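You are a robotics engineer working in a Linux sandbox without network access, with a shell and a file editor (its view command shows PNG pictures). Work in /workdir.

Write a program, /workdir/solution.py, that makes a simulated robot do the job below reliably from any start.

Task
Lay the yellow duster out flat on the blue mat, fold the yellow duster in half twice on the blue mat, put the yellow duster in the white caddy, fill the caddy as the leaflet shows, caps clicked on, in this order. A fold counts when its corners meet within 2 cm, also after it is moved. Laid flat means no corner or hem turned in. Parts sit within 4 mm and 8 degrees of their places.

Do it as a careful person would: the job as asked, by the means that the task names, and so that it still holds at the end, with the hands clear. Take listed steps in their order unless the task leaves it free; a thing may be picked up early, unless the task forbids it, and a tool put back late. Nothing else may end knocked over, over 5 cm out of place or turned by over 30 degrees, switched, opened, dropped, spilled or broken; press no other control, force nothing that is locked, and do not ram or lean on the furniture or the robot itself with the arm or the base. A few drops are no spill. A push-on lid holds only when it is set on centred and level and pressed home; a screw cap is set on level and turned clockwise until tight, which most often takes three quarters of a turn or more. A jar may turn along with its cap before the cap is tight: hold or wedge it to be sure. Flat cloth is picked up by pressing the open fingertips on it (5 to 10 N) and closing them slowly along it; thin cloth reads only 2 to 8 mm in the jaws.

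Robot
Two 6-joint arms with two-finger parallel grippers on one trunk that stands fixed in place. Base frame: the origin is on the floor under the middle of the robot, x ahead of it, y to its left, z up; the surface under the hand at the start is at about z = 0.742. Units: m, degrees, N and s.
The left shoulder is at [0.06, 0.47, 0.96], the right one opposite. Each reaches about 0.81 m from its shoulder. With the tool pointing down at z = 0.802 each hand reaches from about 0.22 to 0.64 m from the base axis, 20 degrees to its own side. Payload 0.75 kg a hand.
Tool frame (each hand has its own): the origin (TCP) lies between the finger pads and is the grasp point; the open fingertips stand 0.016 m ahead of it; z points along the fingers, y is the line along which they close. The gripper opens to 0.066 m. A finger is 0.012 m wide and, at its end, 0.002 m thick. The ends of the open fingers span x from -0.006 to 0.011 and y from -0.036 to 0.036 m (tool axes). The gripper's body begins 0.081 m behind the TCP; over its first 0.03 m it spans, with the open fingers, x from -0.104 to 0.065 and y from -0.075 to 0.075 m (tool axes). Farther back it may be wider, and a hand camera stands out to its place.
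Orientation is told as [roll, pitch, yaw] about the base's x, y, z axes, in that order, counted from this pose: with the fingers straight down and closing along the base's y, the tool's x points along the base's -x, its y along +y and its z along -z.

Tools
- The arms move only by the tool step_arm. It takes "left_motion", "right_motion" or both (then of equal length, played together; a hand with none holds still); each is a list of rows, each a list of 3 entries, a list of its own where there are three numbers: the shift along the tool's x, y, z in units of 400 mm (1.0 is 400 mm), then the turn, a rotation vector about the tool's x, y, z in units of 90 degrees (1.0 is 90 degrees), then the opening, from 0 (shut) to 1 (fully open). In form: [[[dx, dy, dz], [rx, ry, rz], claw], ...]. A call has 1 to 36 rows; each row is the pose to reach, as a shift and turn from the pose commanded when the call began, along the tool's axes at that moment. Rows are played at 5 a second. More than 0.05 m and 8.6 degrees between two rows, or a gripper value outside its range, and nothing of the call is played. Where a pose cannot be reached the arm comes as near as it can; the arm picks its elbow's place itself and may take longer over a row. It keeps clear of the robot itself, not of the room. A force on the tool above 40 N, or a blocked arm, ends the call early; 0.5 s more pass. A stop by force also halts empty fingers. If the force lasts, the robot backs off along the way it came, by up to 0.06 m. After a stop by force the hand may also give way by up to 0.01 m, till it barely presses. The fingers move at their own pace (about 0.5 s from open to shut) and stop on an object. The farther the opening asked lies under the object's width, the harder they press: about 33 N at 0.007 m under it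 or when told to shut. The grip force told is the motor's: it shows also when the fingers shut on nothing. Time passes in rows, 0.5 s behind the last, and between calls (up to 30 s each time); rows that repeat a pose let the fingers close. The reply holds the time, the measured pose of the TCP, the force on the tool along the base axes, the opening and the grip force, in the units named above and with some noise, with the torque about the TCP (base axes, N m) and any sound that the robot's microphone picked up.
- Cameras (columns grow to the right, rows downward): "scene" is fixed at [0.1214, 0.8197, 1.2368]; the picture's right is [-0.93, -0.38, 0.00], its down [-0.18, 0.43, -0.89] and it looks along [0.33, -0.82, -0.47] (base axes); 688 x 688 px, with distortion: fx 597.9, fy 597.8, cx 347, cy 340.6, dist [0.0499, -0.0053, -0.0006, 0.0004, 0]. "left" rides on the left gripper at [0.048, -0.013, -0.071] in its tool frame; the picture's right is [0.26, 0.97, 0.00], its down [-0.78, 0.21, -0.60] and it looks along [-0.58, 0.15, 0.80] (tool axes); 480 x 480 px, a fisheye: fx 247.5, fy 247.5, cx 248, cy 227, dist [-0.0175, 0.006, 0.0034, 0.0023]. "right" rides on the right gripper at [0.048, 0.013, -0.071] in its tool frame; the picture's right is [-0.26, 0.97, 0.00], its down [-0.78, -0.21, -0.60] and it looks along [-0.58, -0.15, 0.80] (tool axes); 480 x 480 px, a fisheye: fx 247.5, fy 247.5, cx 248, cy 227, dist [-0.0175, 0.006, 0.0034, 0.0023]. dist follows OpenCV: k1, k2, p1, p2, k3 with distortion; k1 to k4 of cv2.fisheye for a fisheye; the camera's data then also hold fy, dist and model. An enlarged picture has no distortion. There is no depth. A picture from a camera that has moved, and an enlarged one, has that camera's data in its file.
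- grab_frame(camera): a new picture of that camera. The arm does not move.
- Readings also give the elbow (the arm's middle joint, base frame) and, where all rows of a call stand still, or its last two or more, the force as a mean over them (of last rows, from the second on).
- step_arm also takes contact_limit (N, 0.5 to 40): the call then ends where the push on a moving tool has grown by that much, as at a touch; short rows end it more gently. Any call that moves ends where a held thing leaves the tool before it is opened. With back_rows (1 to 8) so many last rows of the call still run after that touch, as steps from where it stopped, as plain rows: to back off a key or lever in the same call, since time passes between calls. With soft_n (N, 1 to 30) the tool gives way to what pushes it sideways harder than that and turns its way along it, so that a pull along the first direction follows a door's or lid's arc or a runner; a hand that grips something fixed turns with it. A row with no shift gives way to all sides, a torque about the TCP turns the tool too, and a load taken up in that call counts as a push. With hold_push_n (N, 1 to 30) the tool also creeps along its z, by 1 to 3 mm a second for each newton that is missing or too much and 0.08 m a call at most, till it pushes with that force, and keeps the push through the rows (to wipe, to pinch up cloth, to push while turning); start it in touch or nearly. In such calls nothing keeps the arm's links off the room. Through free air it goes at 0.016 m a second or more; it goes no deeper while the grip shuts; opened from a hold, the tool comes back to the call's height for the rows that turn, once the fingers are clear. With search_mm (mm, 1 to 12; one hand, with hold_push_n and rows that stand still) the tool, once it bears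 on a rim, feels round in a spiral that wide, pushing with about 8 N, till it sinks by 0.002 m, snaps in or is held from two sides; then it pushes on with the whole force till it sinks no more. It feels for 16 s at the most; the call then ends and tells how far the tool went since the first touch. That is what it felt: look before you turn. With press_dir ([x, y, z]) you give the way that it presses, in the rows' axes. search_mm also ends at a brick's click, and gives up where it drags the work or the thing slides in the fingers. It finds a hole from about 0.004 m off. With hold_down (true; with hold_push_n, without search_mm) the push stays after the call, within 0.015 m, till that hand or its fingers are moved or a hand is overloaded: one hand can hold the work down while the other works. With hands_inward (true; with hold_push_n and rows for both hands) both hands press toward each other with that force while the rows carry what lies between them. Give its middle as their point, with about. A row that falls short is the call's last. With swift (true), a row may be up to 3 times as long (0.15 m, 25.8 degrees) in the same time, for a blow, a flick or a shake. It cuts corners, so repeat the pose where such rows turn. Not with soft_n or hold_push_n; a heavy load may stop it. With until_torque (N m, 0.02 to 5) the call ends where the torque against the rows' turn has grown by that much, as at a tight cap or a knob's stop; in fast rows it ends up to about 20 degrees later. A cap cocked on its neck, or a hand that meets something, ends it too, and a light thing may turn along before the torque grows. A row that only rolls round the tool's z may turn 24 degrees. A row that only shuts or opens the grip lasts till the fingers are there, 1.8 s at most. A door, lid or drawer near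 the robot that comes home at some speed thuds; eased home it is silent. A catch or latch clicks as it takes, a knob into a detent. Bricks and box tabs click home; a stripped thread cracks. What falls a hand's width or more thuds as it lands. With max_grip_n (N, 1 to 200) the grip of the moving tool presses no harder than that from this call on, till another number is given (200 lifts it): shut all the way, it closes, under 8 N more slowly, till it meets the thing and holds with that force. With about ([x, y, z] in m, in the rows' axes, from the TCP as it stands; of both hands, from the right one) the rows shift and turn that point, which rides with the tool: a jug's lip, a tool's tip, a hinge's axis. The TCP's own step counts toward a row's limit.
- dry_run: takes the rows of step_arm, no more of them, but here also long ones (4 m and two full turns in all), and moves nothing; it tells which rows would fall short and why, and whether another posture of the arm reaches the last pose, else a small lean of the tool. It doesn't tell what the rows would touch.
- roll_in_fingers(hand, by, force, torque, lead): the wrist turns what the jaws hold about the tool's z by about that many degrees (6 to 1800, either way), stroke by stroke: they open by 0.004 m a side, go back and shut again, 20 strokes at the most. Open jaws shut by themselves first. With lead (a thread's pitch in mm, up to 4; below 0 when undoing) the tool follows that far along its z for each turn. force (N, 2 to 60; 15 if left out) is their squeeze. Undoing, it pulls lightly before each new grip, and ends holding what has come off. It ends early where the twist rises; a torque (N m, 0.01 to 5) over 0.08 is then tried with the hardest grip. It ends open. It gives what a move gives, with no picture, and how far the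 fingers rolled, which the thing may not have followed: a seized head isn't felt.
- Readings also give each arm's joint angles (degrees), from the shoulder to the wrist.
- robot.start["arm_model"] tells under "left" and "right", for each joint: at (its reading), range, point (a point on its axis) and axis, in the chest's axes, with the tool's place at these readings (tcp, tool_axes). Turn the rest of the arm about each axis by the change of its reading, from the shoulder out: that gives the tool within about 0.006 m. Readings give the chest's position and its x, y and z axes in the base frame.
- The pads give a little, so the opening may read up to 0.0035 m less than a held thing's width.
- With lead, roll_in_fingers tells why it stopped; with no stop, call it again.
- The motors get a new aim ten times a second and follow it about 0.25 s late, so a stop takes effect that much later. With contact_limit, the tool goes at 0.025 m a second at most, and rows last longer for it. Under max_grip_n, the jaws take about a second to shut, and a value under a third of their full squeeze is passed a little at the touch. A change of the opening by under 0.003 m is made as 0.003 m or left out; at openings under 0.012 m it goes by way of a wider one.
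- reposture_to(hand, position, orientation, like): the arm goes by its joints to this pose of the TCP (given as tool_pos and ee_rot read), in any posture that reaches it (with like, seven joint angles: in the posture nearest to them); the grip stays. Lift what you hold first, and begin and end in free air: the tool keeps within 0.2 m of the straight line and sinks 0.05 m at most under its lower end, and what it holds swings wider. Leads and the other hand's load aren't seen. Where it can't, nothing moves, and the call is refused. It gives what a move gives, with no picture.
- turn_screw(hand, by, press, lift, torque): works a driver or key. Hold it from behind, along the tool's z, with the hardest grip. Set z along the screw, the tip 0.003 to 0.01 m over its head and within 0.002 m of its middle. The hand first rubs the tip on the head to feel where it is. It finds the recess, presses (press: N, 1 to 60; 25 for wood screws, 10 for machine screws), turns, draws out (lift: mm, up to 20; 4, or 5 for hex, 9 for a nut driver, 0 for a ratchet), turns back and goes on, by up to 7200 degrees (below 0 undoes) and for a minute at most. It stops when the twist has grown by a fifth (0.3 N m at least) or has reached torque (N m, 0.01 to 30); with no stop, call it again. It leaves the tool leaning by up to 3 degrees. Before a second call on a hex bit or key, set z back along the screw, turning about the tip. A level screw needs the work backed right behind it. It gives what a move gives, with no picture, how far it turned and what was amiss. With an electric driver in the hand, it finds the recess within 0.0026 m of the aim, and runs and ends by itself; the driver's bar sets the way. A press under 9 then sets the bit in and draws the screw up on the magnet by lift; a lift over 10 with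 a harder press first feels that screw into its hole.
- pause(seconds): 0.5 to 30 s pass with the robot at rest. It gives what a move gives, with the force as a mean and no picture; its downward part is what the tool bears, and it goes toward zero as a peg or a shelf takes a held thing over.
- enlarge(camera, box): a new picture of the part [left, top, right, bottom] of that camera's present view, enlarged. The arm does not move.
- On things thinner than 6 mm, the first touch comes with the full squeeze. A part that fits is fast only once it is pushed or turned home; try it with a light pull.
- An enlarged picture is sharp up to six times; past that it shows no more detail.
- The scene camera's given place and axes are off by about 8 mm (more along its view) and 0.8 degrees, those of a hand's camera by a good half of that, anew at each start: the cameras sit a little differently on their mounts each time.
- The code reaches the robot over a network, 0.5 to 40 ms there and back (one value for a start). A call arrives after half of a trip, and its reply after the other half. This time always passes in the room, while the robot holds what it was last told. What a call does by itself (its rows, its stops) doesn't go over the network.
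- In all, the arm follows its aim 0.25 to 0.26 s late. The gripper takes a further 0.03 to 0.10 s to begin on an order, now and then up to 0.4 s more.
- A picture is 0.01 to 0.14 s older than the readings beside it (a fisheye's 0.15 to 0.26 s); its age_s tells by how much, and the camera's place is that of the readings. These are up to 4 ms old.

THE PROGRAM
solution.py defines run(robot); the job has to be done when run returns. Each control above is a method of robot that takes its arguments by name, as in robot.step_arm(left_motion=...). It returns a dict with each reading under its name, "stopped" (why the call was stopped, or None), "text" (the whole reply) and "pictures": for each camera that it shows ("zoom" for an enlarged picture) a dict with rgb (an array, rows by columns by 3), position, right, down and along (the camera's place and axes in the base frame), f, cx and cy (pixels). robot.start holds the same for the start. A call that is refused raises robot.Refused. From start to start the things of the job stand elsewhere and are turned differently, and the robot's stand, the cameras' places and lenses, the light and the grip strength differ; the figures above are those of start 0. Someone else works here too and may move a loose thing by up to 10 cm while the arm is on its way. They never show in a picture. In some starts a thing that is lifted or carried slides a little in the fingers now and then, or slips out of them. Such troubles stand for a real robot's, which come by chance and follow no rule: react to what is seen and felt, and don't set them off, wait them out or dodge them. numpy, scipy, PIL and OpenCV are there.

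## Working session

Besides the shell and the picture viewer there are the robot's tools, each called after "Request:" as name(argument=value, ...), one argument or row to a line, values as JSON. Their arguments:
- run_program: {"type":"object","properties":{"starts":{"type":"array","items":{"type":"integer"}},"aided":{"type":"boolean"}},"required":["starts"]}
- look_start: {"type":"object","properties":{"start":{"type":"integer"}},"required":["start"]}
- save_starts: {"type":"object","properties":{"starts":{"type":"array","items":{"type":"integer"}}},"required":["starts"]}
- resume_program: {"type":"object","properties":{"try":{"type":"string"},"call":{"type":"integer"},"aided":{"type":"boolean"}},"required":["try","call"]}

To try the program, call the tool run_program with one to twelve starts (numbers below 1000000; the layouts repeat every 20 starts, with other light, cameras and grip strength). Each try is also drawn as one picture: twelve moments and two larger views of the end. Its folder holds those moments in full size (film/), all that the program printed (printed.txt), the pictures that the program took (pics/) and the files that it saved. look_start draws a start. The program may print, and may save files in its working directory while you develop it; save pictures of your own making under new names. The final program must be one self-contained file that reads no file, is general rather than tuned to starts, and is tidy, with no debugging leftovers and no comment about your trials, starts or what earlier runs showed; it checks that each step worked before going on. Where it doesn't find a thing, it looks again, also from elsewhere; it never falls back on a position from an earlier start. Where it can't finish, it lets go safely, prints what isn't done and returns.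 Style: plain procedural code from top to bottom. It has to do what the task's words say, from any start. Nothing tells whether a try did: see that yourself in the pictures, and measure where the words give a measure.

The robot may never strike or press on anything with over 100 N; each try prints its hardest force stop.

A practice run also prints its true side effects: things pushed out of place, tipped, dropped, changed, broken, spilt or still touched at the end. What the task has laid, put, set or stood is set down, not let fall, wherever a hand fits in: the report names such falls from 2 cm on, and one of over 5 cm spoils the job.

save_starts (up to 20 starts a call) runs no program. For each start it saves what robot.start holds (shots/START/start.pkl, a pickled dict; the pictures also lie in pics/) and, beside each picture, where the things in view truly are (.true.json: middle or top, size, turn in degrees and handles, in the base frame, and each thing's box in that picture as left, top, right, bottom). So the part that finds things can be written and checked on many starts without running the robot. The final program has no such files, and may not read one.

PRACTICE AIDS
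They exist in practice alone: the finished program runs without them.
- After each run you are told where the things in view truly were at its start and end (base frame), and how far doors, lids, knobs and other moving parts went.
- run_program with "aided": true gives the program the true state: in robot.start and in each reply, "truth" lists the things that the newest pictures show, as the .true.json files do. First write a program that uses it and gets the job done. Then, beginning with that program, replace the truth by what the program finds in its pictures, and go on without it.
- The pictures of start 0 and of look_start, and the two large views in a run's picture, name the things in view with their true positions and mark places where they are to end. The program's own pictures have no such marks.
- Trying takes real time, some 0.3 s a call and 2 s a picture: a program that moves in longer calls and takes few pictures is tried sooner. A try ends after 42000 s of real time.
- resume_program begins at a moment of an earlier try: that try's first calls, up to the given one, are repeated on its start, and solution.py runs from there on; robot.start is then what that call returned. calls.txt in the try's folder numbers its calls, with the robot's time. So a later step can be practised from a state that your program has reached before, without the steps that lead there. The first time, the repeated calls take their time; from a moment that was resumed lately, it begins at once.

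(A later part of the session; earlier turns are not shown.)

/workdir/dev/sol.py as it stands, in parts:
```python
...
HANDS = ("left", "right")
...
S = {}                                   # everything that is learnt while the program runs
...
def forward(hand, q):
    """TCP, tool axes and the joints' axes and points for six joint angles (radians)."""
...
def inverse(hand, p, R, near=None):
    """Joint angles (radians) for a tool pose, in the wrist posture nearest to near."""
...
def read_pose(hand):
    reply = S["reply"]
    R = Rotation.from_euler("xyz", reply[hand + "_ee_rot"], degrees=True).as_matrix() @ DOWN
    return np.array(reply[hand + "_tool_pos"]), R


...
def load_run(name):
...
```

```bash
cd /workdir && cat dev/devtools.py build.py; cat dev/stat15.py
```

```text
# ================= development only =================
import os, pickle, time, json, traceback
np.set_printoptions(precision=4, suppress=True, linewidth=170)
DEV = dict(log=[], t0=time.time(), n=0)
def dbg(*a):
    with open('dbg.txt', 'a') as f:
        print('[%d %.0fs]' % (DEV['n'], S['reply']['t'] if 'reply' in S else 0), *a, file=f)
def start_no():
    return int(os.getcwd().split('start')[-1].split('_')[0])
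class Spy:
    def __init__(s, robot): s.r = robot; s.start = robot.start; s.Refused = robot.Refused
    def __getattr__(s, name):
        def call(**kw):
            r = getattr(s.r, name)(**kw)
            DEV['n'] += 1
            if r.get('truth'): DEV['truth'] = {**DEV.get('truth', {}), **{t['name'] + ('2' if t['name'] == 'white caddy' and 'centre' in t else ''): t for t in r['truth']}}
            e = {k: v for k, v in r.items() if k not in ('pictures',)}
            e.update(n=DEV['n'], wall=time.time() - DEV['t0'], call=name, kw=kw, aim=dict(S.get('aim', {})), command=dict(S.get('command', {})))
            DEV['log'].append(e)
            if r.get('stopped'): dbg('STOP', r['stopped'])
            for k in r:
                if 'sound' in k or 'heard' in k: dbg('SOUND', k, r[k])
            return r
        return call
def truth(name): return DEV['truth'][name]
_look = look
def look(camera, around=None):
    v = _look(camera, around)
    v['n'] = DEV['n']
    DEV['log'][-1]['view'] = {k: x for k, x in v.items() if k != 'rgb'}
    DEV['log'][-1]['view']['_live'] = v if 'mat' not in S else None
    return v
def state(): return {k: v for k, v in S.items() if k not in ('robot', 'tables')}
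def checkpoint(name):
    pickle.dump((DEV['n'], state()), open('ck_%s.pkl' % name, 'wb')); dbg('CHECKPOINT', name, DEV['n'])
def restore(robot, path):
    n, st = pickle.load(open(path, 'rb')); S.clear(); S.update(st); S['robot'] = robot; DEV['n'] = n; S.setdefault('adrift', set()); S['tables'] = {}
def dev_run(robot, body):
    spy = Spy(robot)
    DEV['truth'] = {t['name'] + ('2' if t['name'] == 'white caddy' and 'centre' in t else ''): t for t in robot.start.get('truth') or []}
    try: body(spy)
    except Exception:
        dbg(traceback.format_exc()); print(traceback.format_exc().strip().split("\n")[-1])
    finally:
        for e in DEV['log']:
            if 'view' in e:
                live = e['view'].pop('_live')
                if live is not None: e['view'].update(p=live['p'], R=live['R'])
        dbg('wall', round(time.time() - DEV['t0']))
        pickle.dump((DEV['log'], state()), open('log.pkl', 'wb'))
def to_mine(p):
    t = truth('blue mat')['top']; p = np.array(p, float)
    return (p - [t[0], t[1], 0]) @ turn_z(S['mat'][2]).T + [S['mat'][0], S['mat'][1], 0]
def true_corners(): return to_mine(truth('yellow duster')['own_corners'])
def tcloth(tag=''):
    if 'yellow duster' in DEV.get('truth', {}): dbg('T', tag, *tgaps(), ((true_corners() - [0, 0, MAT_Z]) * 1000).round().astype(int).tolist())
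def load_run(name):
    import glob
    d = glob.glob('/workdir/runs/' + name)[0]
    log, st = pickle.load(open(d + '/log.pkl', 'rb')); S.clear(); S.update(st); S.setdefault('adrift', set()); S['tables'] = {}
    files = [f for f in sorted(glob.glob(d + '/pics/*.png'), key=lambda f: int(os.path.basename(f).split('_')[0])) if not os.path.basename(f).startswith('000')]
    es = [e for e in log if 'view' in e]
    files = files[len(files) - len(es):] if len(files) > len(es) else files
    for e, f in zip(es, files): e['view']['file'] = f; e['view']['truth'] = e.get('truth')
    return log, [e['view'] for e in es]
def img(v):
    if 'rgb' not in v: v['rgb'] = cv2.imread(v['file'])[..., ::-1].copy()
    return v
def grid(ims, cols, out='/workdir/v/a.png'):
    h = max(i.shape[0] for i in ims); w = max(i.shape[1] for i in ims)
    ims = [np.pad(i, ((0, h - i.shape[0]), (0, w - i.shape[1]), (0, 0))) for i in ims]
    while len(ims) % cols: ims.append(ims[0] * 0)
    cv2.imwrite(out, np.vstack([np.hstack(ims[i:i + cols]) for i in range(0, len(ims), cols)])[..., ::-1])
def true_parts():
    for n, t in [('bottle', 'screen mist bottle'), ('tube', 'swab tube'), ('brush', 'lens brush'), ('blower', 'air blower'), ('bottle cap', 'bottle cap'), ('tube cap', 'tube cap')]:
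        if t in DEV['truth']: S['parts'][n] = (at_height(to_mine(truth(t)['centre']), 0.74), UP)
    m = truth('blue mat')['top']; S['caddy'] = np.r_[to_mine([m[0] - .047, m[1] - .335, 0])[:2], S['mat'][2]]
def plan_image(cloth, marks=(), half=0.25, n=330, centre=None):
    c = cloth['centre'] if centre is None else centre
    xs = c[0] + np.linspace(half, -half, n); ys = c[1] + np.linspace(half, -half, n)
    P = np.stack([*np.meshgrid(xs, ys, indexing='ij'), np.full((n, n), MAT_Z)], -1)
    ims = [sample(v['rgb'], project(v, P)) for v in cloth['views'][:2]]
    im = np.ascontiguousarray(np.where((ims[0].max(2) < 0.6 * ims[-1].max(2))[..., None], ims[-1], ims[0]))
    px = lambda p: (int(round((c[1] + half - p[1]) / (2 * half) * (n - 1))), int(round((c[0] + half - p[0]) / (2 * half) * (n - 1))))
    for p in cloth['outline'][::3]: cv2.circle(im, px(p), 0, (255, 0, 0), -1)
    for i, t in enumerate(cloth['tips']): cv2.putText(im, str(i), px(t['at'] - 0.015 * t['inward'] + [-.005, .005]), 0, 0.4, (255, 255, 255), 1)
    for p in cloth.get('true', []): cv2.circle(im, px(p), 4, (255, 0, 255) if p[2] > 0.752 else (0, 0, 0), 1)
    for p in marks: cv2.drawMarker(im, px(p), (0, 255, 0), cv2.MARKER_CROSS, 9, 2)
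    return im
def tgaps():
    if 'yellow duster' not in DEV.get('truth', {}): return ''
    C = true_corners(); return truth('yellow duster')['lies_open'], np.round([norm(C[i] - C[j]) * 1000 for i, j in ((0, 1), (1, 2), (2, 3), (3, 0), (0, 2), (1, 3))]).astype(int).tolist()
def snap(cloth, marks=(), tag=''):
    marks = [g[0] + g[1] @ TIP for g in marks.values()] if isinstance(marks, dict) else marks or ()
    if 'yellow duster' in DEV.get('truth', {}) and DEV['log'][-1].get('truth') is not None:
        cloth['true'] = true_corners(); cloth['open'] = truth('yellow duster')['lies_open']
    im = plan_image(cloth, marks)
    cv2.putText(im, '%d n%d %s open %s' % (start_no(), DEV['n'], tag, cloth.get('open')), (3, 12), 0, 0.42, (255, 255, 255), 1)
    cv2.imwrite('snap_%04d.png' % DEV['n'], im[..., ::-1])
    pickle.dump({**{k: x for k, x in cloth.items() if k not in ('views', 'cells')}, 'tag': tag, 'marks': marks,
                 'views': [v['n'] for v in cloth['views']]}, open('cloth_%04d.pkl' % DEV['n'], 'wb'))

TN = {'bottle': 'screen mist bottle', 'tube': 'swab tube', 'brush': 'lens brush', 'blower': 'air blower', 'bottle cap': 'bottle cap', 'tube cap': 'tube cap'}
def off_truth(name, place):
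    t = DEV.get('truth', {}).get(TN[name])
    if not t or 'blue mat' not in DEV['truth']: return ''
    return 'err %s tilt %.1f/%s' % (((middle_of(name, place) - to_mine(t['centre'])) * 1000).round(1).tolist(), np.degrees(np.arccos(min(1, place[1][2]))), t.get('tilt'))
def load_truth(log):
    DEV['truth'] = {}
    for l in log:
        for t in l.get('truth') or []: DEV['truth'].setdefault(t['name'] + ('2' if t['name'] == 'white caddy' and 'centre' in t else ''), t)
def true_off(name):
    T = DEV.get('truth', {}); t = T.get(TN[name])
    if not t: return ''
    if name in CAP_ON:
        b = CAP_ON[name][0]; ref = np.array(T[TN[b]]['centre']) + [0, 0, CAP_ON[name][1] - PARTS[b][1] / 2 + PARTS[name][1] / 2]
    else:
        if 'white caddy' not in T: return ''
        ref = np.array(T['white caddy']['top']) + [WELL_ROW, WELLS[name][0], PARTS[name][1] / 2]
    return ((np.array(t['centre']) - ref) * 1000).round(1).tolist(), t.get('tilt')
def peek(hand, tag, half=0.04, scene=True):
    dbg('P', tag, 'w', width(hand), 'f', S['reply'][hand + '_grip_force'], 'F', S['reply'][hand + '_force'], 'miss', (miss(hand) * 1000).round(1).tolist()); tcloth(tag)
    if V.get('peek'):
        p, R = pose(hand); tip = p + R @ TIP
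        box = np.array([tip + half * np.array([a, b, c]) for a in (-1, 1) for b in (-1, 1) for c in (-0.5, 0.5)])
        cam = hand if half < 0.06 else 'scene'
        im = cv2.resize(look(cam, box)['rgb'], (400, 400), interpolation=cv2.INTER_AREA)
        cv2.putText(im, '%d %s' % (DEV['n'], tag), (3, 16), 0, 0.55, (255, 255, 255), 1); cv2.imwrite('peek_%04d.png' % DEV['n'], im[..., ::-1])
def variant():
    f='/workdir/dev/queue.txt'; lines=open(f).read().strip().split('\n')
    open(f,'w').write('\n'.join(lines[1:] or lines)); dbg('VARIANT',lines[0]); return eval(lines[0])
def saved_cloth(path): return pickle.load(open('/workdir/runs/'+path,'rb'))
import sys, glob
# build.py [experiment.py]: concatenates src/*.py (+ devtools + experiment) into solution.py
code=''.join(open(f).read() for f in sorted(glob.glob('/workdir/src/*.py')))
lib=code+open('/workdir/dev/devtools.py').read()
open('/workdir/dev/sol.py','w').write(lib)
if len(sys.argv)>1: code=lib+'\n'+open(sys.argv[1]).read()+'\ndef run(robot):\n    dev_run(robot, body)\n'
else:
    import re
    code=re.sub(r'(?m)^.*#DBG\n','',code).rstrip()+'\n'
compile(code,'solution.py','exec')
open('/workdir/solution.py','w').write(code)
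import sys,glob,re,numpy as np
# per round: plies (bottom..top: T1,B1,B2,T2) relative to B1, and max pair distance, at each stage
pat=sys.argv[1]; stages=sys.argv[2].split(',')
for d in sorted(glob.glob('/workdir/runs/'+pat)):
    order=None; line=''
    for l in open(d+'/dbg.txt'):
        t=re.match(r'\[(\d+) (\d+)s\] (.*)',l)
        if not t: continue
        n,s,r=t.groups()
        if r.startswith('ROUND'):
            if line: print(line)
            v=eval(r[r.index('{'):]); line='%s r%s %s '%(d.split('start')[-1],r.split()[1],','.join('%g'%(x*1000 if x<.2 else x) if not isinstance(x,str) else x for x in v.values()))
        if r.startswith('ORDER'): order=eval(r[6:])
        m=re.match(r'T (\w+) ([\d.]+) (\[[^\]]*\]) (\[\[.*\]\])',r)
        if m and m[1] in stages:
            C=np.array(eval(m[4]))
            if m[1]=='FLAT': line+='| F@%s %s %d z%d '%(s,m[2],min(eval(m[3])[:4]),C[:,2].max()); continue
            C=C[order]; f=lambda v:'%d,%d'%(v[0],v[1])
            if m[1] in('FOLD1','ALIGNED'): line+='| %s %s %s '%(m[1][0],f(C[0]-C[1]),f(C[3]-C[2]))
            else: line+='| %s %s %s %s z%d =%d '%(m[1][0]+m[1][-1],f(C[0]-C[1]),f(C[2]-C[1]),f(C[3]-C[1]),np.ptp(C[:,2]),max(np.linalg.norm(a-b) for a in C for b in C))
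    print(line)
```

```bash
cd /workdir && python3 dev/stat15.py '04[23]_*' FLAT,FOLD1,ALIGNED,FOLD2,EVEN2,TRAY; grep -H -E 'MEETS|SIZEE|SIZET' runs/04[23]_*/dbg.txt | sed 's/runs\/04._start//; s/\/dbg.txt//' | paste - - - | cut -c1-220
```

```text
4800 r0 3,far,6,18 | F@232 0.98 309 z4 | F 28,-1 27,0 | A 4,-3 2,-6 | F2 2,-9 -2,4 2,6 z10 =17 | E2 5,-7 4,6 5,6 z12 =17 | TY 1,-9 3,0 4,0 z10 =13 
4821 r0 9,far,6,24 | F@188 0.98 311 z11 | F 29,10 43,10 | A 3,-5 -3,-8 | F2 14,0 -6,306 -3,300 z2 =306 
4842 r0 3,margin,6,21 | F@200 0.98 310 z5 | F 21,0 26,0 | A 4,-5 2,-6 | F2 11,-3 -4,-1 5,1 z8 =16 | E2 5,-4 -3,-2 1,3 z8 =11 | TY 5,-4 -1,0 7,4 z7 =10 
4863 r0 9,margin,9,18 | F@197 0.98 311 z12 | F 33,3 29,-3 | A 4,-2 0,-7 | F2 7,-3 17,3 37,3 z13 =38 | E2 22,0 -6,0 11,6 z13 =28 | TY 18,-1 -5,2 8,0 z14 =23 
4884 r0 3,far,9,24 | F@170 0.98 312 z10 | F 25,12 47,8 | A 8,0 2,-2 
4905 r0 9,far,9,21 | F@174 0.97 304 z9 | F 24,11 58,9 | A 24,11 58,9 
4926 r0 3,margin,6,18 | F@170 0.98 313 z10 | F 24,4 29,4 | A 4,-3 2,-4 | F2 21,-2 -5,3 8,4 z8 =26 | E2 21,-2 -10,5 -4,7 z5 =31 | TY 19,1 -10,-1 3,1 z7 =29 
4947 r0 9,margin,6,24 | F@166 0.97 311 z10 | F 26,2 27,1 | A 16,-4 1,-9 
4968 r0 3,far,6,21 | F@171 0.97 308 z13 | F 29,-1 27,-2 | A 2,-5 -3,-7 | F2 13,3 0,1 8,2 z12 =15 | E2 9,2 1,8 -2,3 z7 =13 | TY 6,-3 2,4 0,2 z9 =11 
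4989 r0 9,far,9,18 | F@167 0.98 311 z10 | F 28,0 31,0 | A 4,-4 2,-8 | F2 5,2 31,5 37,-6 z7 =37 | E2 5,-2 20,10 1,-5 z6 =24 | TY 3,-4 21,0 -13,-37 z19 =52 
5010 r0 3,margin,9,24 | F@206 1.0 314 z4 | F 29,13 61,13 | A 3,0 5,-3 | F2 9,-4 2,8 11,11 z6 =16 | E2 6,-5 1,6 6,11 z4 =16 | TY 5,-5 2,0 5,3 z5 =9 
5031 r0 9,margin,9,21 | F@168 0.96 308 z10 | F 30,-3 25,-1 | A 0,-5 0,-6 | F2 38,14 21,10 21,1 z8 =40 | E2 38,14 20,10 14,-1 z4 =40 | TY 34,9 17,11 9,-22 z10 =41 
5052 r0 3,far,6,18 | F@207 0.98 312 z4 | F 58,-19 23,-14 | A 9,1 15,-8 
5073 r0 9,far,6,24 | F@166 0.98 311 z9 | F 27,1 29,0 | A 5,-2 1,-9 | F2 0,-6 3,7 9,6 z13 =19 | E2 9,0 11,8 11,8 z9 =15 | TY 5,-5 8,2 7,1 z10 =11 
5094 r0 3,margin,6,21 | F@173 0.99 313 z12 | F 27,1 31,0 | A -1,-5 -1,-5 | F2 6,-7 -4,3 3,3 z13 =16 | E2 6,-6 -9,4 -6,1 z16 =21 | TY 4,-6 -7,0 -4,-2 z14 =16 
5115 r0 9,margin,9,18 | F@296 0.99 310 z9 | F 24,-5 25,2 | A 8,-2 3,-7 | F2 28,3 24,3 53,4 z12 =53 | E2 15,3 -38,-4 -26,0 z4 =53 | TY 35,-5 -30,-9 -3,-6 z8 =65 
5136 r0 3,far,9,24 
5157 r0 9,far,9,21 | F@245 0.98 311 z12 | F 37,2 26,-4 | A 11,-3 -1,-7 
5179 r0 3,margin,6,18 | F@175 0.99 308 z8 | F 47,5 63,8 | A 4,-4 1,-5 | F2 8,3 -6,4 8,11 z7 =17 | E2 8,5 0,8 6,12 z3 =13 | TY 5,1 -5,3 0,5 z5 =10 
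5182 r0 9,margin,6,24 | F@178 0.97 305 z11 | F 30,-1 41,-3 | A 2,-5 0,-8 | F2 2,-2 13,5 4,-23 z7 =29 | E2 2,-6 16,13 1,-5 z6 =23 | TY 1,-7 15,14 4,-2 z7 =25 
5205 r0 3,far,6,21 
5232 r0 9,far,9,18 | F@241 0.97 308 z13 | F 30,8 45,3 | A 2,-3 3,-4 | F2 0,-11 12,9 22,8 z14 =32 | E2 1,-11 5,6 6,5 z11 =20 | TY 0,-9 3,2 6,2 z14 =18 
5241 r0 3,margin,9,24 | F@174 0.98 308 z12 | F 32,1 27,-1 | A 4,-2 0,-9 | F2 -2,-11 31,34 36,35 z2 =59 | E2 2,-6 28,36 7,15 z0 =49 | TY 2,-2 35,38 16,13 z4 =51 
5263 r0 9,margin,9,21 
4800:[216 335s] SIZEE True [166, 167]	4800:[228 354s] SIZET True [164, 162] [ 1. -9.]	4800:[230 357s] MEETS True
4842:[199 301s] SIZEE True [169, 165]	4842:[212 322s] SIZET True [168, 161] [-5. -7.]	4842:[214 326s] MEETS True
4863:[223 314s] SIZEE True [173, 163]	4863:[238 338s] SIZET True [169, 163] [-4. -7.]	4863:[240 341s] MEETS True
4926:[190 281s] SIZEE True [175, 171]	4926:[202 301s] SIZET True [173, 175] [ -8. -15.]	4926:[204 305s] MEETS True
4968:[189 283s] SIZEE True [166, 167]	4968:[204 306s] SIZET True [164, 162] [-2. -8.]	4968:[206 309s] MEETS True
4989:[191 274s] SIZEE True [168, 168]	4989:[226 324s] SIZET True [173, 172] [-4. 19.]	4989:[228 328s] MEETS False
5010:[226 324s] SIZEE True [166, 165]	5010:[238 342s] SIZET True [164, 161] [ 2. -4.]	5010:[240 346s] MEETS True
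5031:[231 332s] SIZEE False [178, 161]	5031:[255 369s] SIZET True [175, 169] [-6.  9.]	5031:[257 372s] MEETS False
5073:[186 275s] SIZEE True [172, 161]	5073:[200 296s] SIZET True [165, 160] [-2. -1.]	5073:[202 300s] MEETS True
5094:[170 263s] SIZEE True [172, 166]	5094:[183 285s] SIZET True [170, 162] [-1. -5.]	5094:[185 288s] MEETS True
5115:[279 428s] SIZEE False [188, 175]	5115:[291 448s] SIZET True [201, 168] [ -2. -10.]	5179:[213 293s] SIZEE True [166, 165]
5179:[228 316s] SIZET True [168, 171] [ -3. -15.]	5179:[230 320s] MEETS True	5182:[184 276s] SIZEE True [168, 171]
5182:[197 298s] SIZET True [165, 172] [1. 7.]	5182:[199 301s] MEETS True	5232:[238 345s] SIZEE True [165, 164]
5232:[250 365s] SIZET True [164, 160] [ 3. -5.]	5232:[252 369s] MEETS True	5241:[226 321s] SIZEE False [180, 178]
5241:[238 341s] SIZET True [179, 181] [-6.  6.]	5241:[240 345s] MEETS False	
```

```bash
cd /workdir && for s in 042_start4884 042_start4947; do echo == $s; sed -n '/CHECKPOINT flat0/,$p' runs/$s/dbg.txt | cut -c1-230; done
```

```text
== 042_start4884
[114 170s] CHECKPOINT flat0 114
[114 170s] T FLAT 0.98 [317, 312, 313, 315, 446, 443] [[642, 155, 2], [325, 154, 10], [324, -158, 8], [637, -160, 1]]
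[114 170s] ORDER [2, 3, 0, 1]
[117 180s] nip ('l', 12, -90, 0.0, 7.7, [-2.0, 3.0, -6.0]) ('r', 18, 90, 0.0023, 21.7, [-4.0, -2.0, -7.0])
[118 180s] STOP stopped in row 3 (left hand): the held thing left the tool; the commanded pose is now the measured one
[123 188s] nip ('l', 12, -90, 0.0076, 17.6, [-8.0, 1.0, -10.0])
[125 194s] P hang w 0.0019 f 22.3 F [4.2, -4.7, -0.2] miss [0.4, 0.3, -0.6]
[125 194s] T hang 0.11 [64, 310, 40, 313, 309, 323] [[265, 134, 19], [232, 139, 74], [242, -171, 60], [270, -179, 32]]
[126 197s] P down w 0.0019 f 22.1 F [-8.7, 4.7, 0.6] miss [1.0, -1.4, 4.5]
[126 197s] T down 0.52 [49, 314, 28, 319, 309, 328] [[321, 137, 3], [369, 145, 12], [359, -169, 9], [335, -181, 1]]
[133 204s] T FOLD1 0.56 [48, 314, 29, 319, 309, 328] [[321, 137, 3], [368, 145, 12], [360, -169, 8], [335, -181, 1]]
[133 204s] SIZE1 True [181, 327]
[135 208s] read l [371.0, 143.0] [[-48.0, -8.0]] [45]
[136 208s] read r [361.0, -169.0] [[-26.0, -11.0]] [30]
[136 208s] T even0 0.56 [48, 314, 29, 319, 309, 328] [[321, 137, 3], [368, 145, 12], [360, -169, 8], [335, -181, 1]]
[143 216s] stroked ('l', [-39.0, -11.0], [0.0, -0.0], 0, 1) ('r', [-26.0, -16.0], [-1.0, -1.0], 1, 0)
[145 218s] read l [333.0, 135.0] [[-11.0, 0.0]] [12]
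[146 218s] read r [349.0, -179.0] [[-15.0, -1.0]] [17]
[146 218s] T even1 0.51 [16, 312, 16, 318, 317, 314] [[321, 136, 2], [331, 133, 14], [349, -179, 6], [334, -181, 1]]
[154 227s] stroked ('l', [-11.0, -5.0], [2.0, 0.0], 0, 0) ('r', [-15.0, -6.0], [1.0, -0.0], 2, 0)
[156 228s] read l [321.0, 122.0] [[1.0, 13.0]] []
[157 228s] read r [348.0, -179.0] [[-14.0, -1.0]] [17]
[157 228s] T even2 0.51 [16, 307, 16, 318, 318, 307] [[321, 136, 2], [320, 125, 13], [349, -180, 7], [334, -181, 1]]
[163 235s] stroked ('l', [2.0, 7.0], [1.0, -1.0], 0, 1) ('r', [-14.0, -6.0], [-0.0, -0.0], 0, 1)
[165 236s] read l [322.0, 136.0] [] []
[166 236s] read r [343.0, -180.0] [[-9.0, -0.0]] [10]
[166 236s] T even3 0.51 [8, 315, 10, 318, 318, 316] [[321, 136, 3], [323, 134, 11], [343, -180, 6], [334, -181, 1]]
[171 242s] stroked ('r', [-9.0, -5.0], [-1.0, -1.0], 2, 2)
[173 244s] read r [342.0, -180.0] [[-8.0, -0.0]] [10]
[173 244s] T even4 0.5 [8, 316, 9, 318, 319, 316] [[321, 136, 3], [323, 134, 11], [342, -181, 6], [334, -181, 1]]
[178 249s] stroked ('r', [-8.0, -5.0], [0.0, -1.0], 1, 2)
[180 251s] read r [342.0, -180.0] [[-7.0, 0.0]] [10]
[180 251s] T even5 0.5 [8, 316, 9, 318, 319, 316] [[321, 136, 3], [323, 134, 11], [342, -181, 6], [334, -181, 1]]
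[183 254s] T ALIGNED 0.5 [8, 316, 9, 318, 319, 316] [[321, 136, 3], [323, 134, 11], [342, -181, 6], [334, -181, 1]]
[183 254s] SIZEA False [165, 322]
[183 254s] CHECKPOINT al0 183
[183 254s] wall 2354
== 042_start4947
[108 166s] CHECKPOINT flat0 108
[108 166s] T FLAT 0.97 [315, 313, 311, 315, 441, 446] [[611, 154, 8], [295, 158, 2], [296, -155, 10], [607, -161, 4]]
[108 166s] ORDER [2, 3, 0, 1]
[112 177s] nip ('l', 18, -90, 0.0, 3.8, [-3.0, -2.0, -5.0]) ('r', 18, 90, 0.0022, 23.2, [-2.0, -3.0, -6.0])
[113 177s] STOP stopped in row 3 (left hand): the held thing left the tool; the commanded pose is now the measured one
[118 186s] nip ('l', 18, -90, 0.0022, 22.6, [-5.0, 4.0, -10.0])
[120 191s] P hang w 0.0022 f 22.5 F [3.7, -3.6, -0.7] miss [-0.3, -1.7, 1.7]
[120 191s] T hang 0.11 [35, 316, 38, 312, 314, 319] [[255, 133, 17], [239, 139, 48], [231, -177, 61], [257, -179, 33]]
[121 194s] P down w 0.0022 f 22.4 F [-6.2, 3.6, 2.1] miss [0.2, -1.2, 2.7]
[121 194s] T down 0.51 [27, 317, 27, 319, 319, 319] [[307, 139, 1], [334, 140, 4], [347, -177, 11], [322, -179, 1]]
[128 201s] T FOLD1 0.55 [27, 317, 28, 319, 319, 319] [[307, 139, 1], [334, 140, 4], [348, -177, 11], [322, -179, 1]]
[128 201s] SIZE1 True [182, 320]
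[130 205s] read l [336.0, 138.0] [[-28.0, -1.0]] [28]
[131 205s] read r [351.0, -176.0] [[-28.0, -3.0]] [28]
[131 205s] T even0 0.55 [27, 317, 28, 319, 319, 319] [[307, 139, 1], [334, 140, 4], [348, -177, 11], [322, -179, 1]]
[138 213s] stroked ('l', [-28.0, -6.0], [1.0, 1.0], 0, 0) ('r', [-28.0, -8.0], [0.0, 0.0], 2, -1)
[140 215s] read l [310.0, 129.0] [[-3.0, 9.0]] [5]
[141 215s] read r [350.0, -180.0] [[-28.0, 2.0]] [27]
[141 215s] T even1 0.52 [11, 314, 28, 319, 324, 309] [[307, 139, 1], [308, 129, 5], [348, -182, 9], [321, -179, 1]]
[147 223s] stroked ('r', [-27.0, -3.0], [-0.0, -1.0], 1, 1)
[149 224s] read r [346.0, -182.0] [[-24.0, 3.0]] [25]
[149 224s] T even2 0.52 [10, 316, 25, 319, 325, 310] [[307, 139, 1], [308, 130, 5], [345, -183, 8], [321, -179, 1]]
[155 231s] stroked ('r', [-23.0, -2.0], [1.0, 1.0], 0, 1)
[157 233s] read r [338.0, -182.0] [[-17.0, 3.0]] [17]
[157 233s] T even3 0.51 [10, 315, 18, 319, 324, 310] [[307, 139, 1], [308, 130, 5], [338, -183, 7], [321, -179, 1]]
[163 239s] stroked ('r', [-15.0, -2.0], [-1.0, -0.0], 0, 1)
[165 241s] read r [337.0, -182.0] [[-16.0, 4.0]] [17]
[165 241s] T even4 0.51 [10, 315, 18, 319, 324, 310] [[307, 139, 1], [308, 130, 5], [337, -183, 7], [321, -179, 1]]
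[170 247s] stroked ('r', [-15.0, -1.0], [-2.0, 0.0], 1, 2)
[172 248s] read r [338.0, -183.0] [[-17.0, 4.0]] [17]
[172 248s] T even5 0.51 [10, 315, 18, 319, 324, 310] [[307, 139, 1], [308, 130, 5], [337, -183, 7], [321, -179, 1]]
[175 251s] T ALIGNED 0.51 [10, 315, 18, 319, 324, 310] [[307, 139, 1], [308, 130, 5], [337, -183, 7], [321, -179, 1]]
[175 251s] SIZEA False [169, 324]
[175 251s] CHECKPOINT al0 175
[175 251s] wall 2375
```

```bash
cd /workdir && cat > dev/chk1.py <<'E'
import sys; sys.path.insert(0,'dev')
from sol import *
log,views=load_run(sys.argv[1])
a,b=int(sys.argv[2]),int(sys.argv[3])
for e in log:
    if a<=e['n']<=b and 'left_tool_pos' in e:
        S['reply']=e
        out=[]
        for h in HANDS:
            p,R=read_pose(h)
            q=inverse(h,p,R,np.radians(np.delete(e[h+'_joint angles'],2)))
            tp=forward(h,q+S['offset'][h])[0]
            out.append((h[0],((e['aim'][h][0]-tp)*1000).round(1).tolist(), e[h+'_force']))
        print(e['n'],e['call'],[k for k in e['kw'] if 'motion' in k or k=='hand'],out,e.get('stopped'))
E
python3 dev/chk1.py '042_start4947' 108 150; cat src/f_clear.py
```

```text
109 step_arm ['left_motion', 'right_motion'] [('l', [-1.1, 0.6, 3.7], [1.6, -0.1, 1.9]), ('r', [-1.8, 3.2, 1.5], [0.1, -0.8, 2.2])] None
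110 step_arm ['left_motion', 'right_motion'] [('l', [1.7, -1.6, 5.1], [5.5, -4.6, -3.2]), ('r', [-0.3, 1.9, 2.3], [3.1, 2.4, -4.2])] None
111 step_arm ['left_motion', 'right_motion'] [('l', [-2.2, -0.8, -6.3], [-1.2, 1.8, 14.0]), ('r', [-2.9, -0.7, -6.0], [0.0, -2.5, 13.3])] None
112 step_arm ['left_motion', 'right_motion'] [('l', [-2.5, -2.5, -5.5], [-3.5, 3.8, 13.5]), ('r', [-2.4, -2.8, -6.2], [-2.8, -2.6, 9.7])] None
113 step_arm ['left_motion'] [('l', [-3.2, -2.5, -1.2], [1.8, -1.5, -0.2]), ('r', [-2.4, -3.1, -6.2], [2.6, -0.2, 2.3])] stopped in row 3 (left hand): the held thing left the tool; the commanded pose is now the measured one
114 step_arm ['left_motion'] [('l', [-0.5, -0.4, 0.1], [0.2, -0.6, 0.7]), ('r', [-2.5, -3.0, -6.3], [1.0, 1.3, 1.4])] None
115 step_arm ['left_motion'] [('l', [1.5, -3.0, 4.1], [-0.2, -0.2, 2.6]), ('r', [-2.5, -3.0, -6.3], [1.7, 1.1, 1.4])] None
116 step_arm ['left_motion'] [('l', [2.2, -1.3, 2.8], [0.7, 0.0, -4.1]), ('r', [-2.5, -3.0, -6.3], [1.6, -0.1, 2.1])] None
117 step_arm ['left_motion'] [('l', [-2.3, 1.6, -9.7], [-2.2, 4.0, 18.3]), ('r', [-2.7, -3.1, -6.3], [1.3, 1.2, -0.4])] None
118 step_arm ['left_motion'] [('l', [-5.4, 4.2, -9.6], [1.8, 0.0, 13.0]), ('r', [-2.6, -3.0, -6.3], [0.6, 1.0, 1.7])] None
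119 step_arm ['left_motion', 'right_motion'] [('l', [1.9, -1.2, 2.1], [6.1, -3.1, -4.1]), ('r', [-4.4, -3.9, -12.4], [4.9, 3.2, -3.9])] None
120 step_arm ['left_motion', 'right_motion'] [('l', [-0.3, -1.7, 1.7], [3.7, -3.6, -0.7]), ('r', [-3.6, -1.0, -10.0], [4.0, 4.5, -0.9])] None
121 step_arm ['left_motion', 'right_motion'] [('l', [0.2, -1.2, 2.7], [-6.2, 3.6, 2.1]), ('r', [-4.1, -1.6, -12.4], [-5.4, -2.5, 2.1])] None
122 step_arm ['left_motion', 'right_motion'] [('l', [-0.2, -1.2, 2.5], [-3.9, 1.5, 1.6]), ('r', [-5.0, -1.2, -12.5], [-4.9, -3.4, 1.7])] None
123 step_arm ['left_motion', 'right_motion'] [('l', [-0.8, -1.1, 0.8], [0.0, -0.5, -3.3]), ('r', [-6.7, -1.3, -13.6], [-0.7, 1.0, -3.2])] None
124 step_arm ['left_motion'] [('l', [-1.2, -1.6, 1.4], [0.6, -1.0, -4.0]), ('r', [-7.2, -1.1, -14.0], [0.3, -0.3, -3.9])] None
125 reposture_to ['hand'] [('l', [-1.8, -1.4, -0.4], [-0.3, 0.4, -2.9]), ('r', [-7.3, -1.2, -14.4], [-0.3, 0.8, -3.2])] None
126 step_arm ['left_motion', 'right_motion'] [('l', [1.1, -0.4, 1.5], [-4.2, 6.9, -4.9]), ('r', [1.5, 1.0, -11.6], [-5.3, -6.7, -5.1])] None
129 step_arm ['left_motion', 'right_motion'] [('l', [-1.1, -0.5, 1.7], [1.5, -0.9, 2.1]), ('r', [-6.1, -3.3, -8.9], [0.8, 1.1, 3.0])] None
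132 step_arm ['left_motion', 'right_motion'] [('l', [0.1, 0.3, 1.5], [-1.3, 1.1, 2.6]), ('r', [-8.6, -2.6, -9.4], [-2.4, -2.4, 1.8])] None
133 step_arm ['right_motion'] [('l', [-0.5, 0.3, 1.2], [-0.7, 0.8, 2.0]), ('r', [-5.3, -2.1, -3.8], [0.9, 0.7, 2.7])] None
134 step_arm ['left_motion', 'right_motion'] [('l', [-1.2, 1.4, -2.8], [-2.2, 1.3, 7.6]), ('r', [-4.4, -2.2, -4.7], [0.9, 0.1, 1.5])] None
135 step_arm ['left_motion', 'right_motion'] [('l', [-3.5, -0.3, -3.1], [4.5, -1.8, -0.4]), ('r', [-6.0, -4.0, -11.5], [3.7, 3.1, -3.5])] None
136 step_arm ['left_motion', 'right_motion'] [('l', [-4.4, -0.5, -3.3], [4.9, -2.7, -1.0]), ('r', [-7.6, -4.0, -11.9], [3.9, 3.0, -4.4])] None
137 step_arm ['left_motion', 'right_motion'] [('l', [-3.3, 0.7, -3.3], [4.2, -3.7, -1.0]), ('r', [-7.4, -3.8, -11.0], [5.0, 3.8, -3.6])] None
138 step_arm ['right_motion'] [('l', [-3.3, 0.7, -3.3], [4.5, -3.0, -0.8]), ('r', [-7.1, -3.6, -10.0], [4.3, 3.5, -3.5])] None
139 step_arm ['left_motion', 'right_motion'] [('l', [-0.3, -0.0, 0.3], [3.6, -3.6, -3.3]), ('r', [-5.7, -3.5, -11.7], [1.8, -1.4, -4.0])] None
142 step_arm ['right_motion'] [('l', [-0.3, -0.2, 0.2], [2.4, -2.4, -2.7]), ('r', [-8.1, -2.7, -11.5], [-2.5, -2.6, 1.7])] None
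143 step_arm ['right_motion'] [('l', [-0.2, -0.2, 0.2], [2.0, -1.9, -2.5]), ('r', [-3.7, 0.4, 0.0], [0.2, -0.3, 0.1])] None
144 step_arm ['right_motion'] [('l', [-0.2, -0.3, 0.1], [1.4, -2.4, -2.3]), ('r', [-4.5, -0.4, -3.1], [2.5, 1.1, 2.2])] None
145 step_arm ['right_motion'] [('l', [-0.2, -0.3, 0.1], [1.2, -2.5, -2.9]), ('r', [-6.9, -3.0, -11.4], [4.0, 3.1, -3.8])] None
146 step_arm ['right_motion'] [('l', [-0.1, -0.4, 0.0], [1.6, -1.8, -2.6]), ('r', [-6.5, -2.7, -10.5], [-0.4, -0.9, 2.9])] None
147 step_arm ['right_motion'] [('l', [-0.1, -0.4, -0.1], [1.7, -2.5, -2.7]), ('r', [-6.9, -3.4, -11.0], [3.6, 3.0, -3.4])] None
148 step_arm ['right_motion'] [('l', [-0.1, -0.5, -0.2], [1.9, -3.3, -1.5]), ('r', [-5.1, -4.1, -11.1], [0.3, -0.7, -4.7])] None
150 step_arm ['right_motion'] [('l', [-0.1, -0.5, -0.2], [1.9, -1.8, -1.7]), ('r', [-5.5, -5.0, -10.8], [-3.5, -2.3, 1.3])] None


# ---------------------------------------------------------------- keeping clear

# The parts are round. Their shapes as (height, radius), and their colours with the heights between which these show (mm).
SHAPES = {"bottle": [(0, 15.7), (20, 15.7), (60, 15.7), (74, 15.7), (75, 15), (75, 10), (88, 10), (92, 7), (92, 6), (101, 6)],
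          "tube": [(0, 12.7), (22, 12.7), (58, 12.7), (71, 12.7), (72, 12), (72, 9.6), (78.5, 9.6), (82, 8.3)],
          "brush": [(0, 8.6), (25, 8.6), (45, 8.6), (45, 7.5), (56, 7.5), (76, 10.7), (86, 7)],
          "blower": [(0, 20.7), (25, 20.7), (25, 15), (38, 20.8), (48, 21.9), (56, 21.3), (70, 17), (78, 11), (83, 4.5), (115, 1.7)],
          "bottle cap": [(0, 13.3), (29.4, 13.3), (30, 12.7)],
          "tube cap": [(0, 13.3), (14.6, 13.3), (15.2, 12.7)]}
COLOURS = {"bottle": ("teal", (0, 20), (60, 75)), "tube": ("orange", (0, 22), (58, 82)), "brush": ("red", (0, 45)),
           "blower": ("red", (25, 83)), "bottle cap": ("teal", (0, 30)), "tube cap": ("orange", (0, 16))}
PARTS = {name: (max(r for _, r in shape) / 1000, shape[-1][0] / 1000) for name, shape in SHAPES.items()}      # radius and height


def part_balls(name, place):
    radius, height = PARTS[name]
    return np.array([[*(place[0] + z * place[1]), radius + 0.002] for z in np.arange(height - 0.6 * radius, 0, -radius)])


def fixed_balls():
    """Balls along the edge of the robot's own platform, and over the face of the leaflet behind the mat."""
    x, y = S["mat"][0] + MAT_HALF[0], S["mat"][1]
    return np.array([[0.13, across, 0.80, 0.045] for across in np.arange(-0.6, 0.61, 0.04)]
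                    + [[x + 0.045 + 0.55 * z, y + across, TABLE_Z + z, 0.025] for across in np.arange(-0.16, 0.161, 0.04) for z in np.arange(0, 0.2, 0.035)])


def obstacles():
    """Balls that fill out what is fixed, the parts and the caddy's walls."""
    balls = [fixed_balls()] + [part_balls(name, place) for name, place in S["parts"].items()]
    if "caddy" in S:
        rim = caddy_point([[-0.102, 0.102], [0.165, 0.102], [0.165, -0.102], [-0.102, -0.102], [-0.102, 0.102]])
        balls.append([[p[0], p[1], 0.759, 0.012] for a, b in zip(rim, rim[1:]) for p in np.linspace(a, b, 16)])
    return np.vstack(balls)


def caddy_point(local):
    """From the caddy's own plan, whose origin is the middle of the tray, to the base frame."""
    return S["caddy"][:2] + np.asarray(local, float) @ turn_z(S["caddy"][2])[:2, :2].T


def room_gap(goal):
    return gap(hand_balls(*goal), obstacles())


def way_gap(ways):
    """The least gap between the two arms as they follow equally long lists of waypoints from where they are."""
    ways = {hand: [S["aim"][hand]] + ways.get(hand, []) for hand in HANDS}
    legs = max(len(way) for way in ways.values()) - 1
    ways = {hand: way + [way[-1]] * (legs + 1 - len(way)) for hand, way in ways.items()}
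    return min(arms_gap(*[blend(ways[hand][i], ways[hand][i + 1], t) for hand in HANDS])
               for i in range(legs) for t in (0.2, 0.4, 0.6, 0.8, 1.0))


def raised(goal, by):
    return goal[0] + by * UP, goal[1], goal[2]


def pulled_in(hand, p, R, margin=0.01):
    """The nearest point to p, toward the shoulder, that the hand reaches with these axes."""
    for _ in range(60):
        if norm(p - 0.2 * R[:, 2] - S["shoulder"][hand]) < ARM_SPAN - margin:
            break
        p = p - 0.005 * at_height(direction(bearing(hand, p)), 0)
    return p


def glide(hand, start, end):
    """Waypoints from one pose to another along which the joints move evenly, so that the wrist never straightens and flips."""
    a, b = inverse(hand, *start[:2]), inverse(hand, *end[:2])
    points = []
    for t in (0.25, 0.5, 0.75):
        straight = blend(start, end, t)
        p, R = forward(hand, a + t * (b - a))[:2]
        points.append(straight if reachable(hand, *straight[:2]) else (at_height(p, max(p[2], straight[0][2])), R, straight[2]))
    return points + [end]


def travel(goals, hold=0):
    """Take hands to a pose, or a list of them, by way of a height that clears the table's things, and clear of each other."""
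    def way(hand, back):
        rest = goals[hand] if isinstance(goals[hand], list) else [goals[hand]]
        points = []
        for p, R, opening in (S["aim"][hand], rest[0]):
            p = at_height(p, max(p[2], 0.895)) - back * at_height(direction(bearing(hand, p)), 0)
            while inverse(hand, p, R)[4] < np.radians(10) and p[2] < 1.1:
                p = p + 0.01 * UP
            points.append((pulled_in(hand, p, R, 0), R, opening))
        return points[:1] + glide(hand, *points) + rest

    for attempt in range(2):
        for hand in S["adrift"] & set(goals):
            move({hand: way(hand, 0)[0]})
            find_track(hand)
        for back in (0.0, 0.06, 0.12, 0.18):
            ways = {hand: way(hand, back) for hand in goals}
            if way_gap(ways) > 0.012:
                break
        if not move(ways, hold=hold):
            return
```

```bash
cd /workdir && cat > dev/chk2.py <<'E'
import sys,glob,pickle,re,collections; sys.path.insert(0,'dev')
import numpy as np
res=collections.defaultdict(list)
for d in sorted(glob.glob('runs/03[3-9]_*')+glob.glob('runs/04*')):
    try: log,st=pickle.load(open(d+'/log.pkl','rb'))
    except Exception: continue
    L=[e for e in log if 'left_tool_pos' in e]
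    for a,b,c in zip(L,L[1:],L[2:]):
        if b['call']=='step_arm' and (b.get('stopped') or 'hold_push_n' in b['kw']):
            hs=[h for h in('left','right') if h+'_motion' in b['kw']]
            if len(hs)==1:
                o='left' if hs[0]=='right' else 'right'
                kind=re.sub(r'[-\d.]+','#',str(b.get('stopped')))[:110].replace('left','H').replace('right','H')+('|push' if 'hold_push_n' in b['kw'] else '')
                res[kind].append((np.array(b[o+'_tool_pos'])-a[o+'_tool_pos'])*1000)
for k,v in res.items():
    v=np.array(v); print(len(v),k,'\n    median dz',np.median(v[:,2]).round(1),'range',v[:,2].min().round(1),v[:,2].max().round(1))
E
python3 dev/chk2.py
```

```text
4 stopped in row # (H hand): the force on the tool passed its limit at # N (the readings are from after the  
    median dz 0.1 range 0.0 0.2
71 stopped in row # (H hand): the held thing H the tool; the commanded pose is now the measured one 
    median dz 0.3 range -0.4 3.5
```

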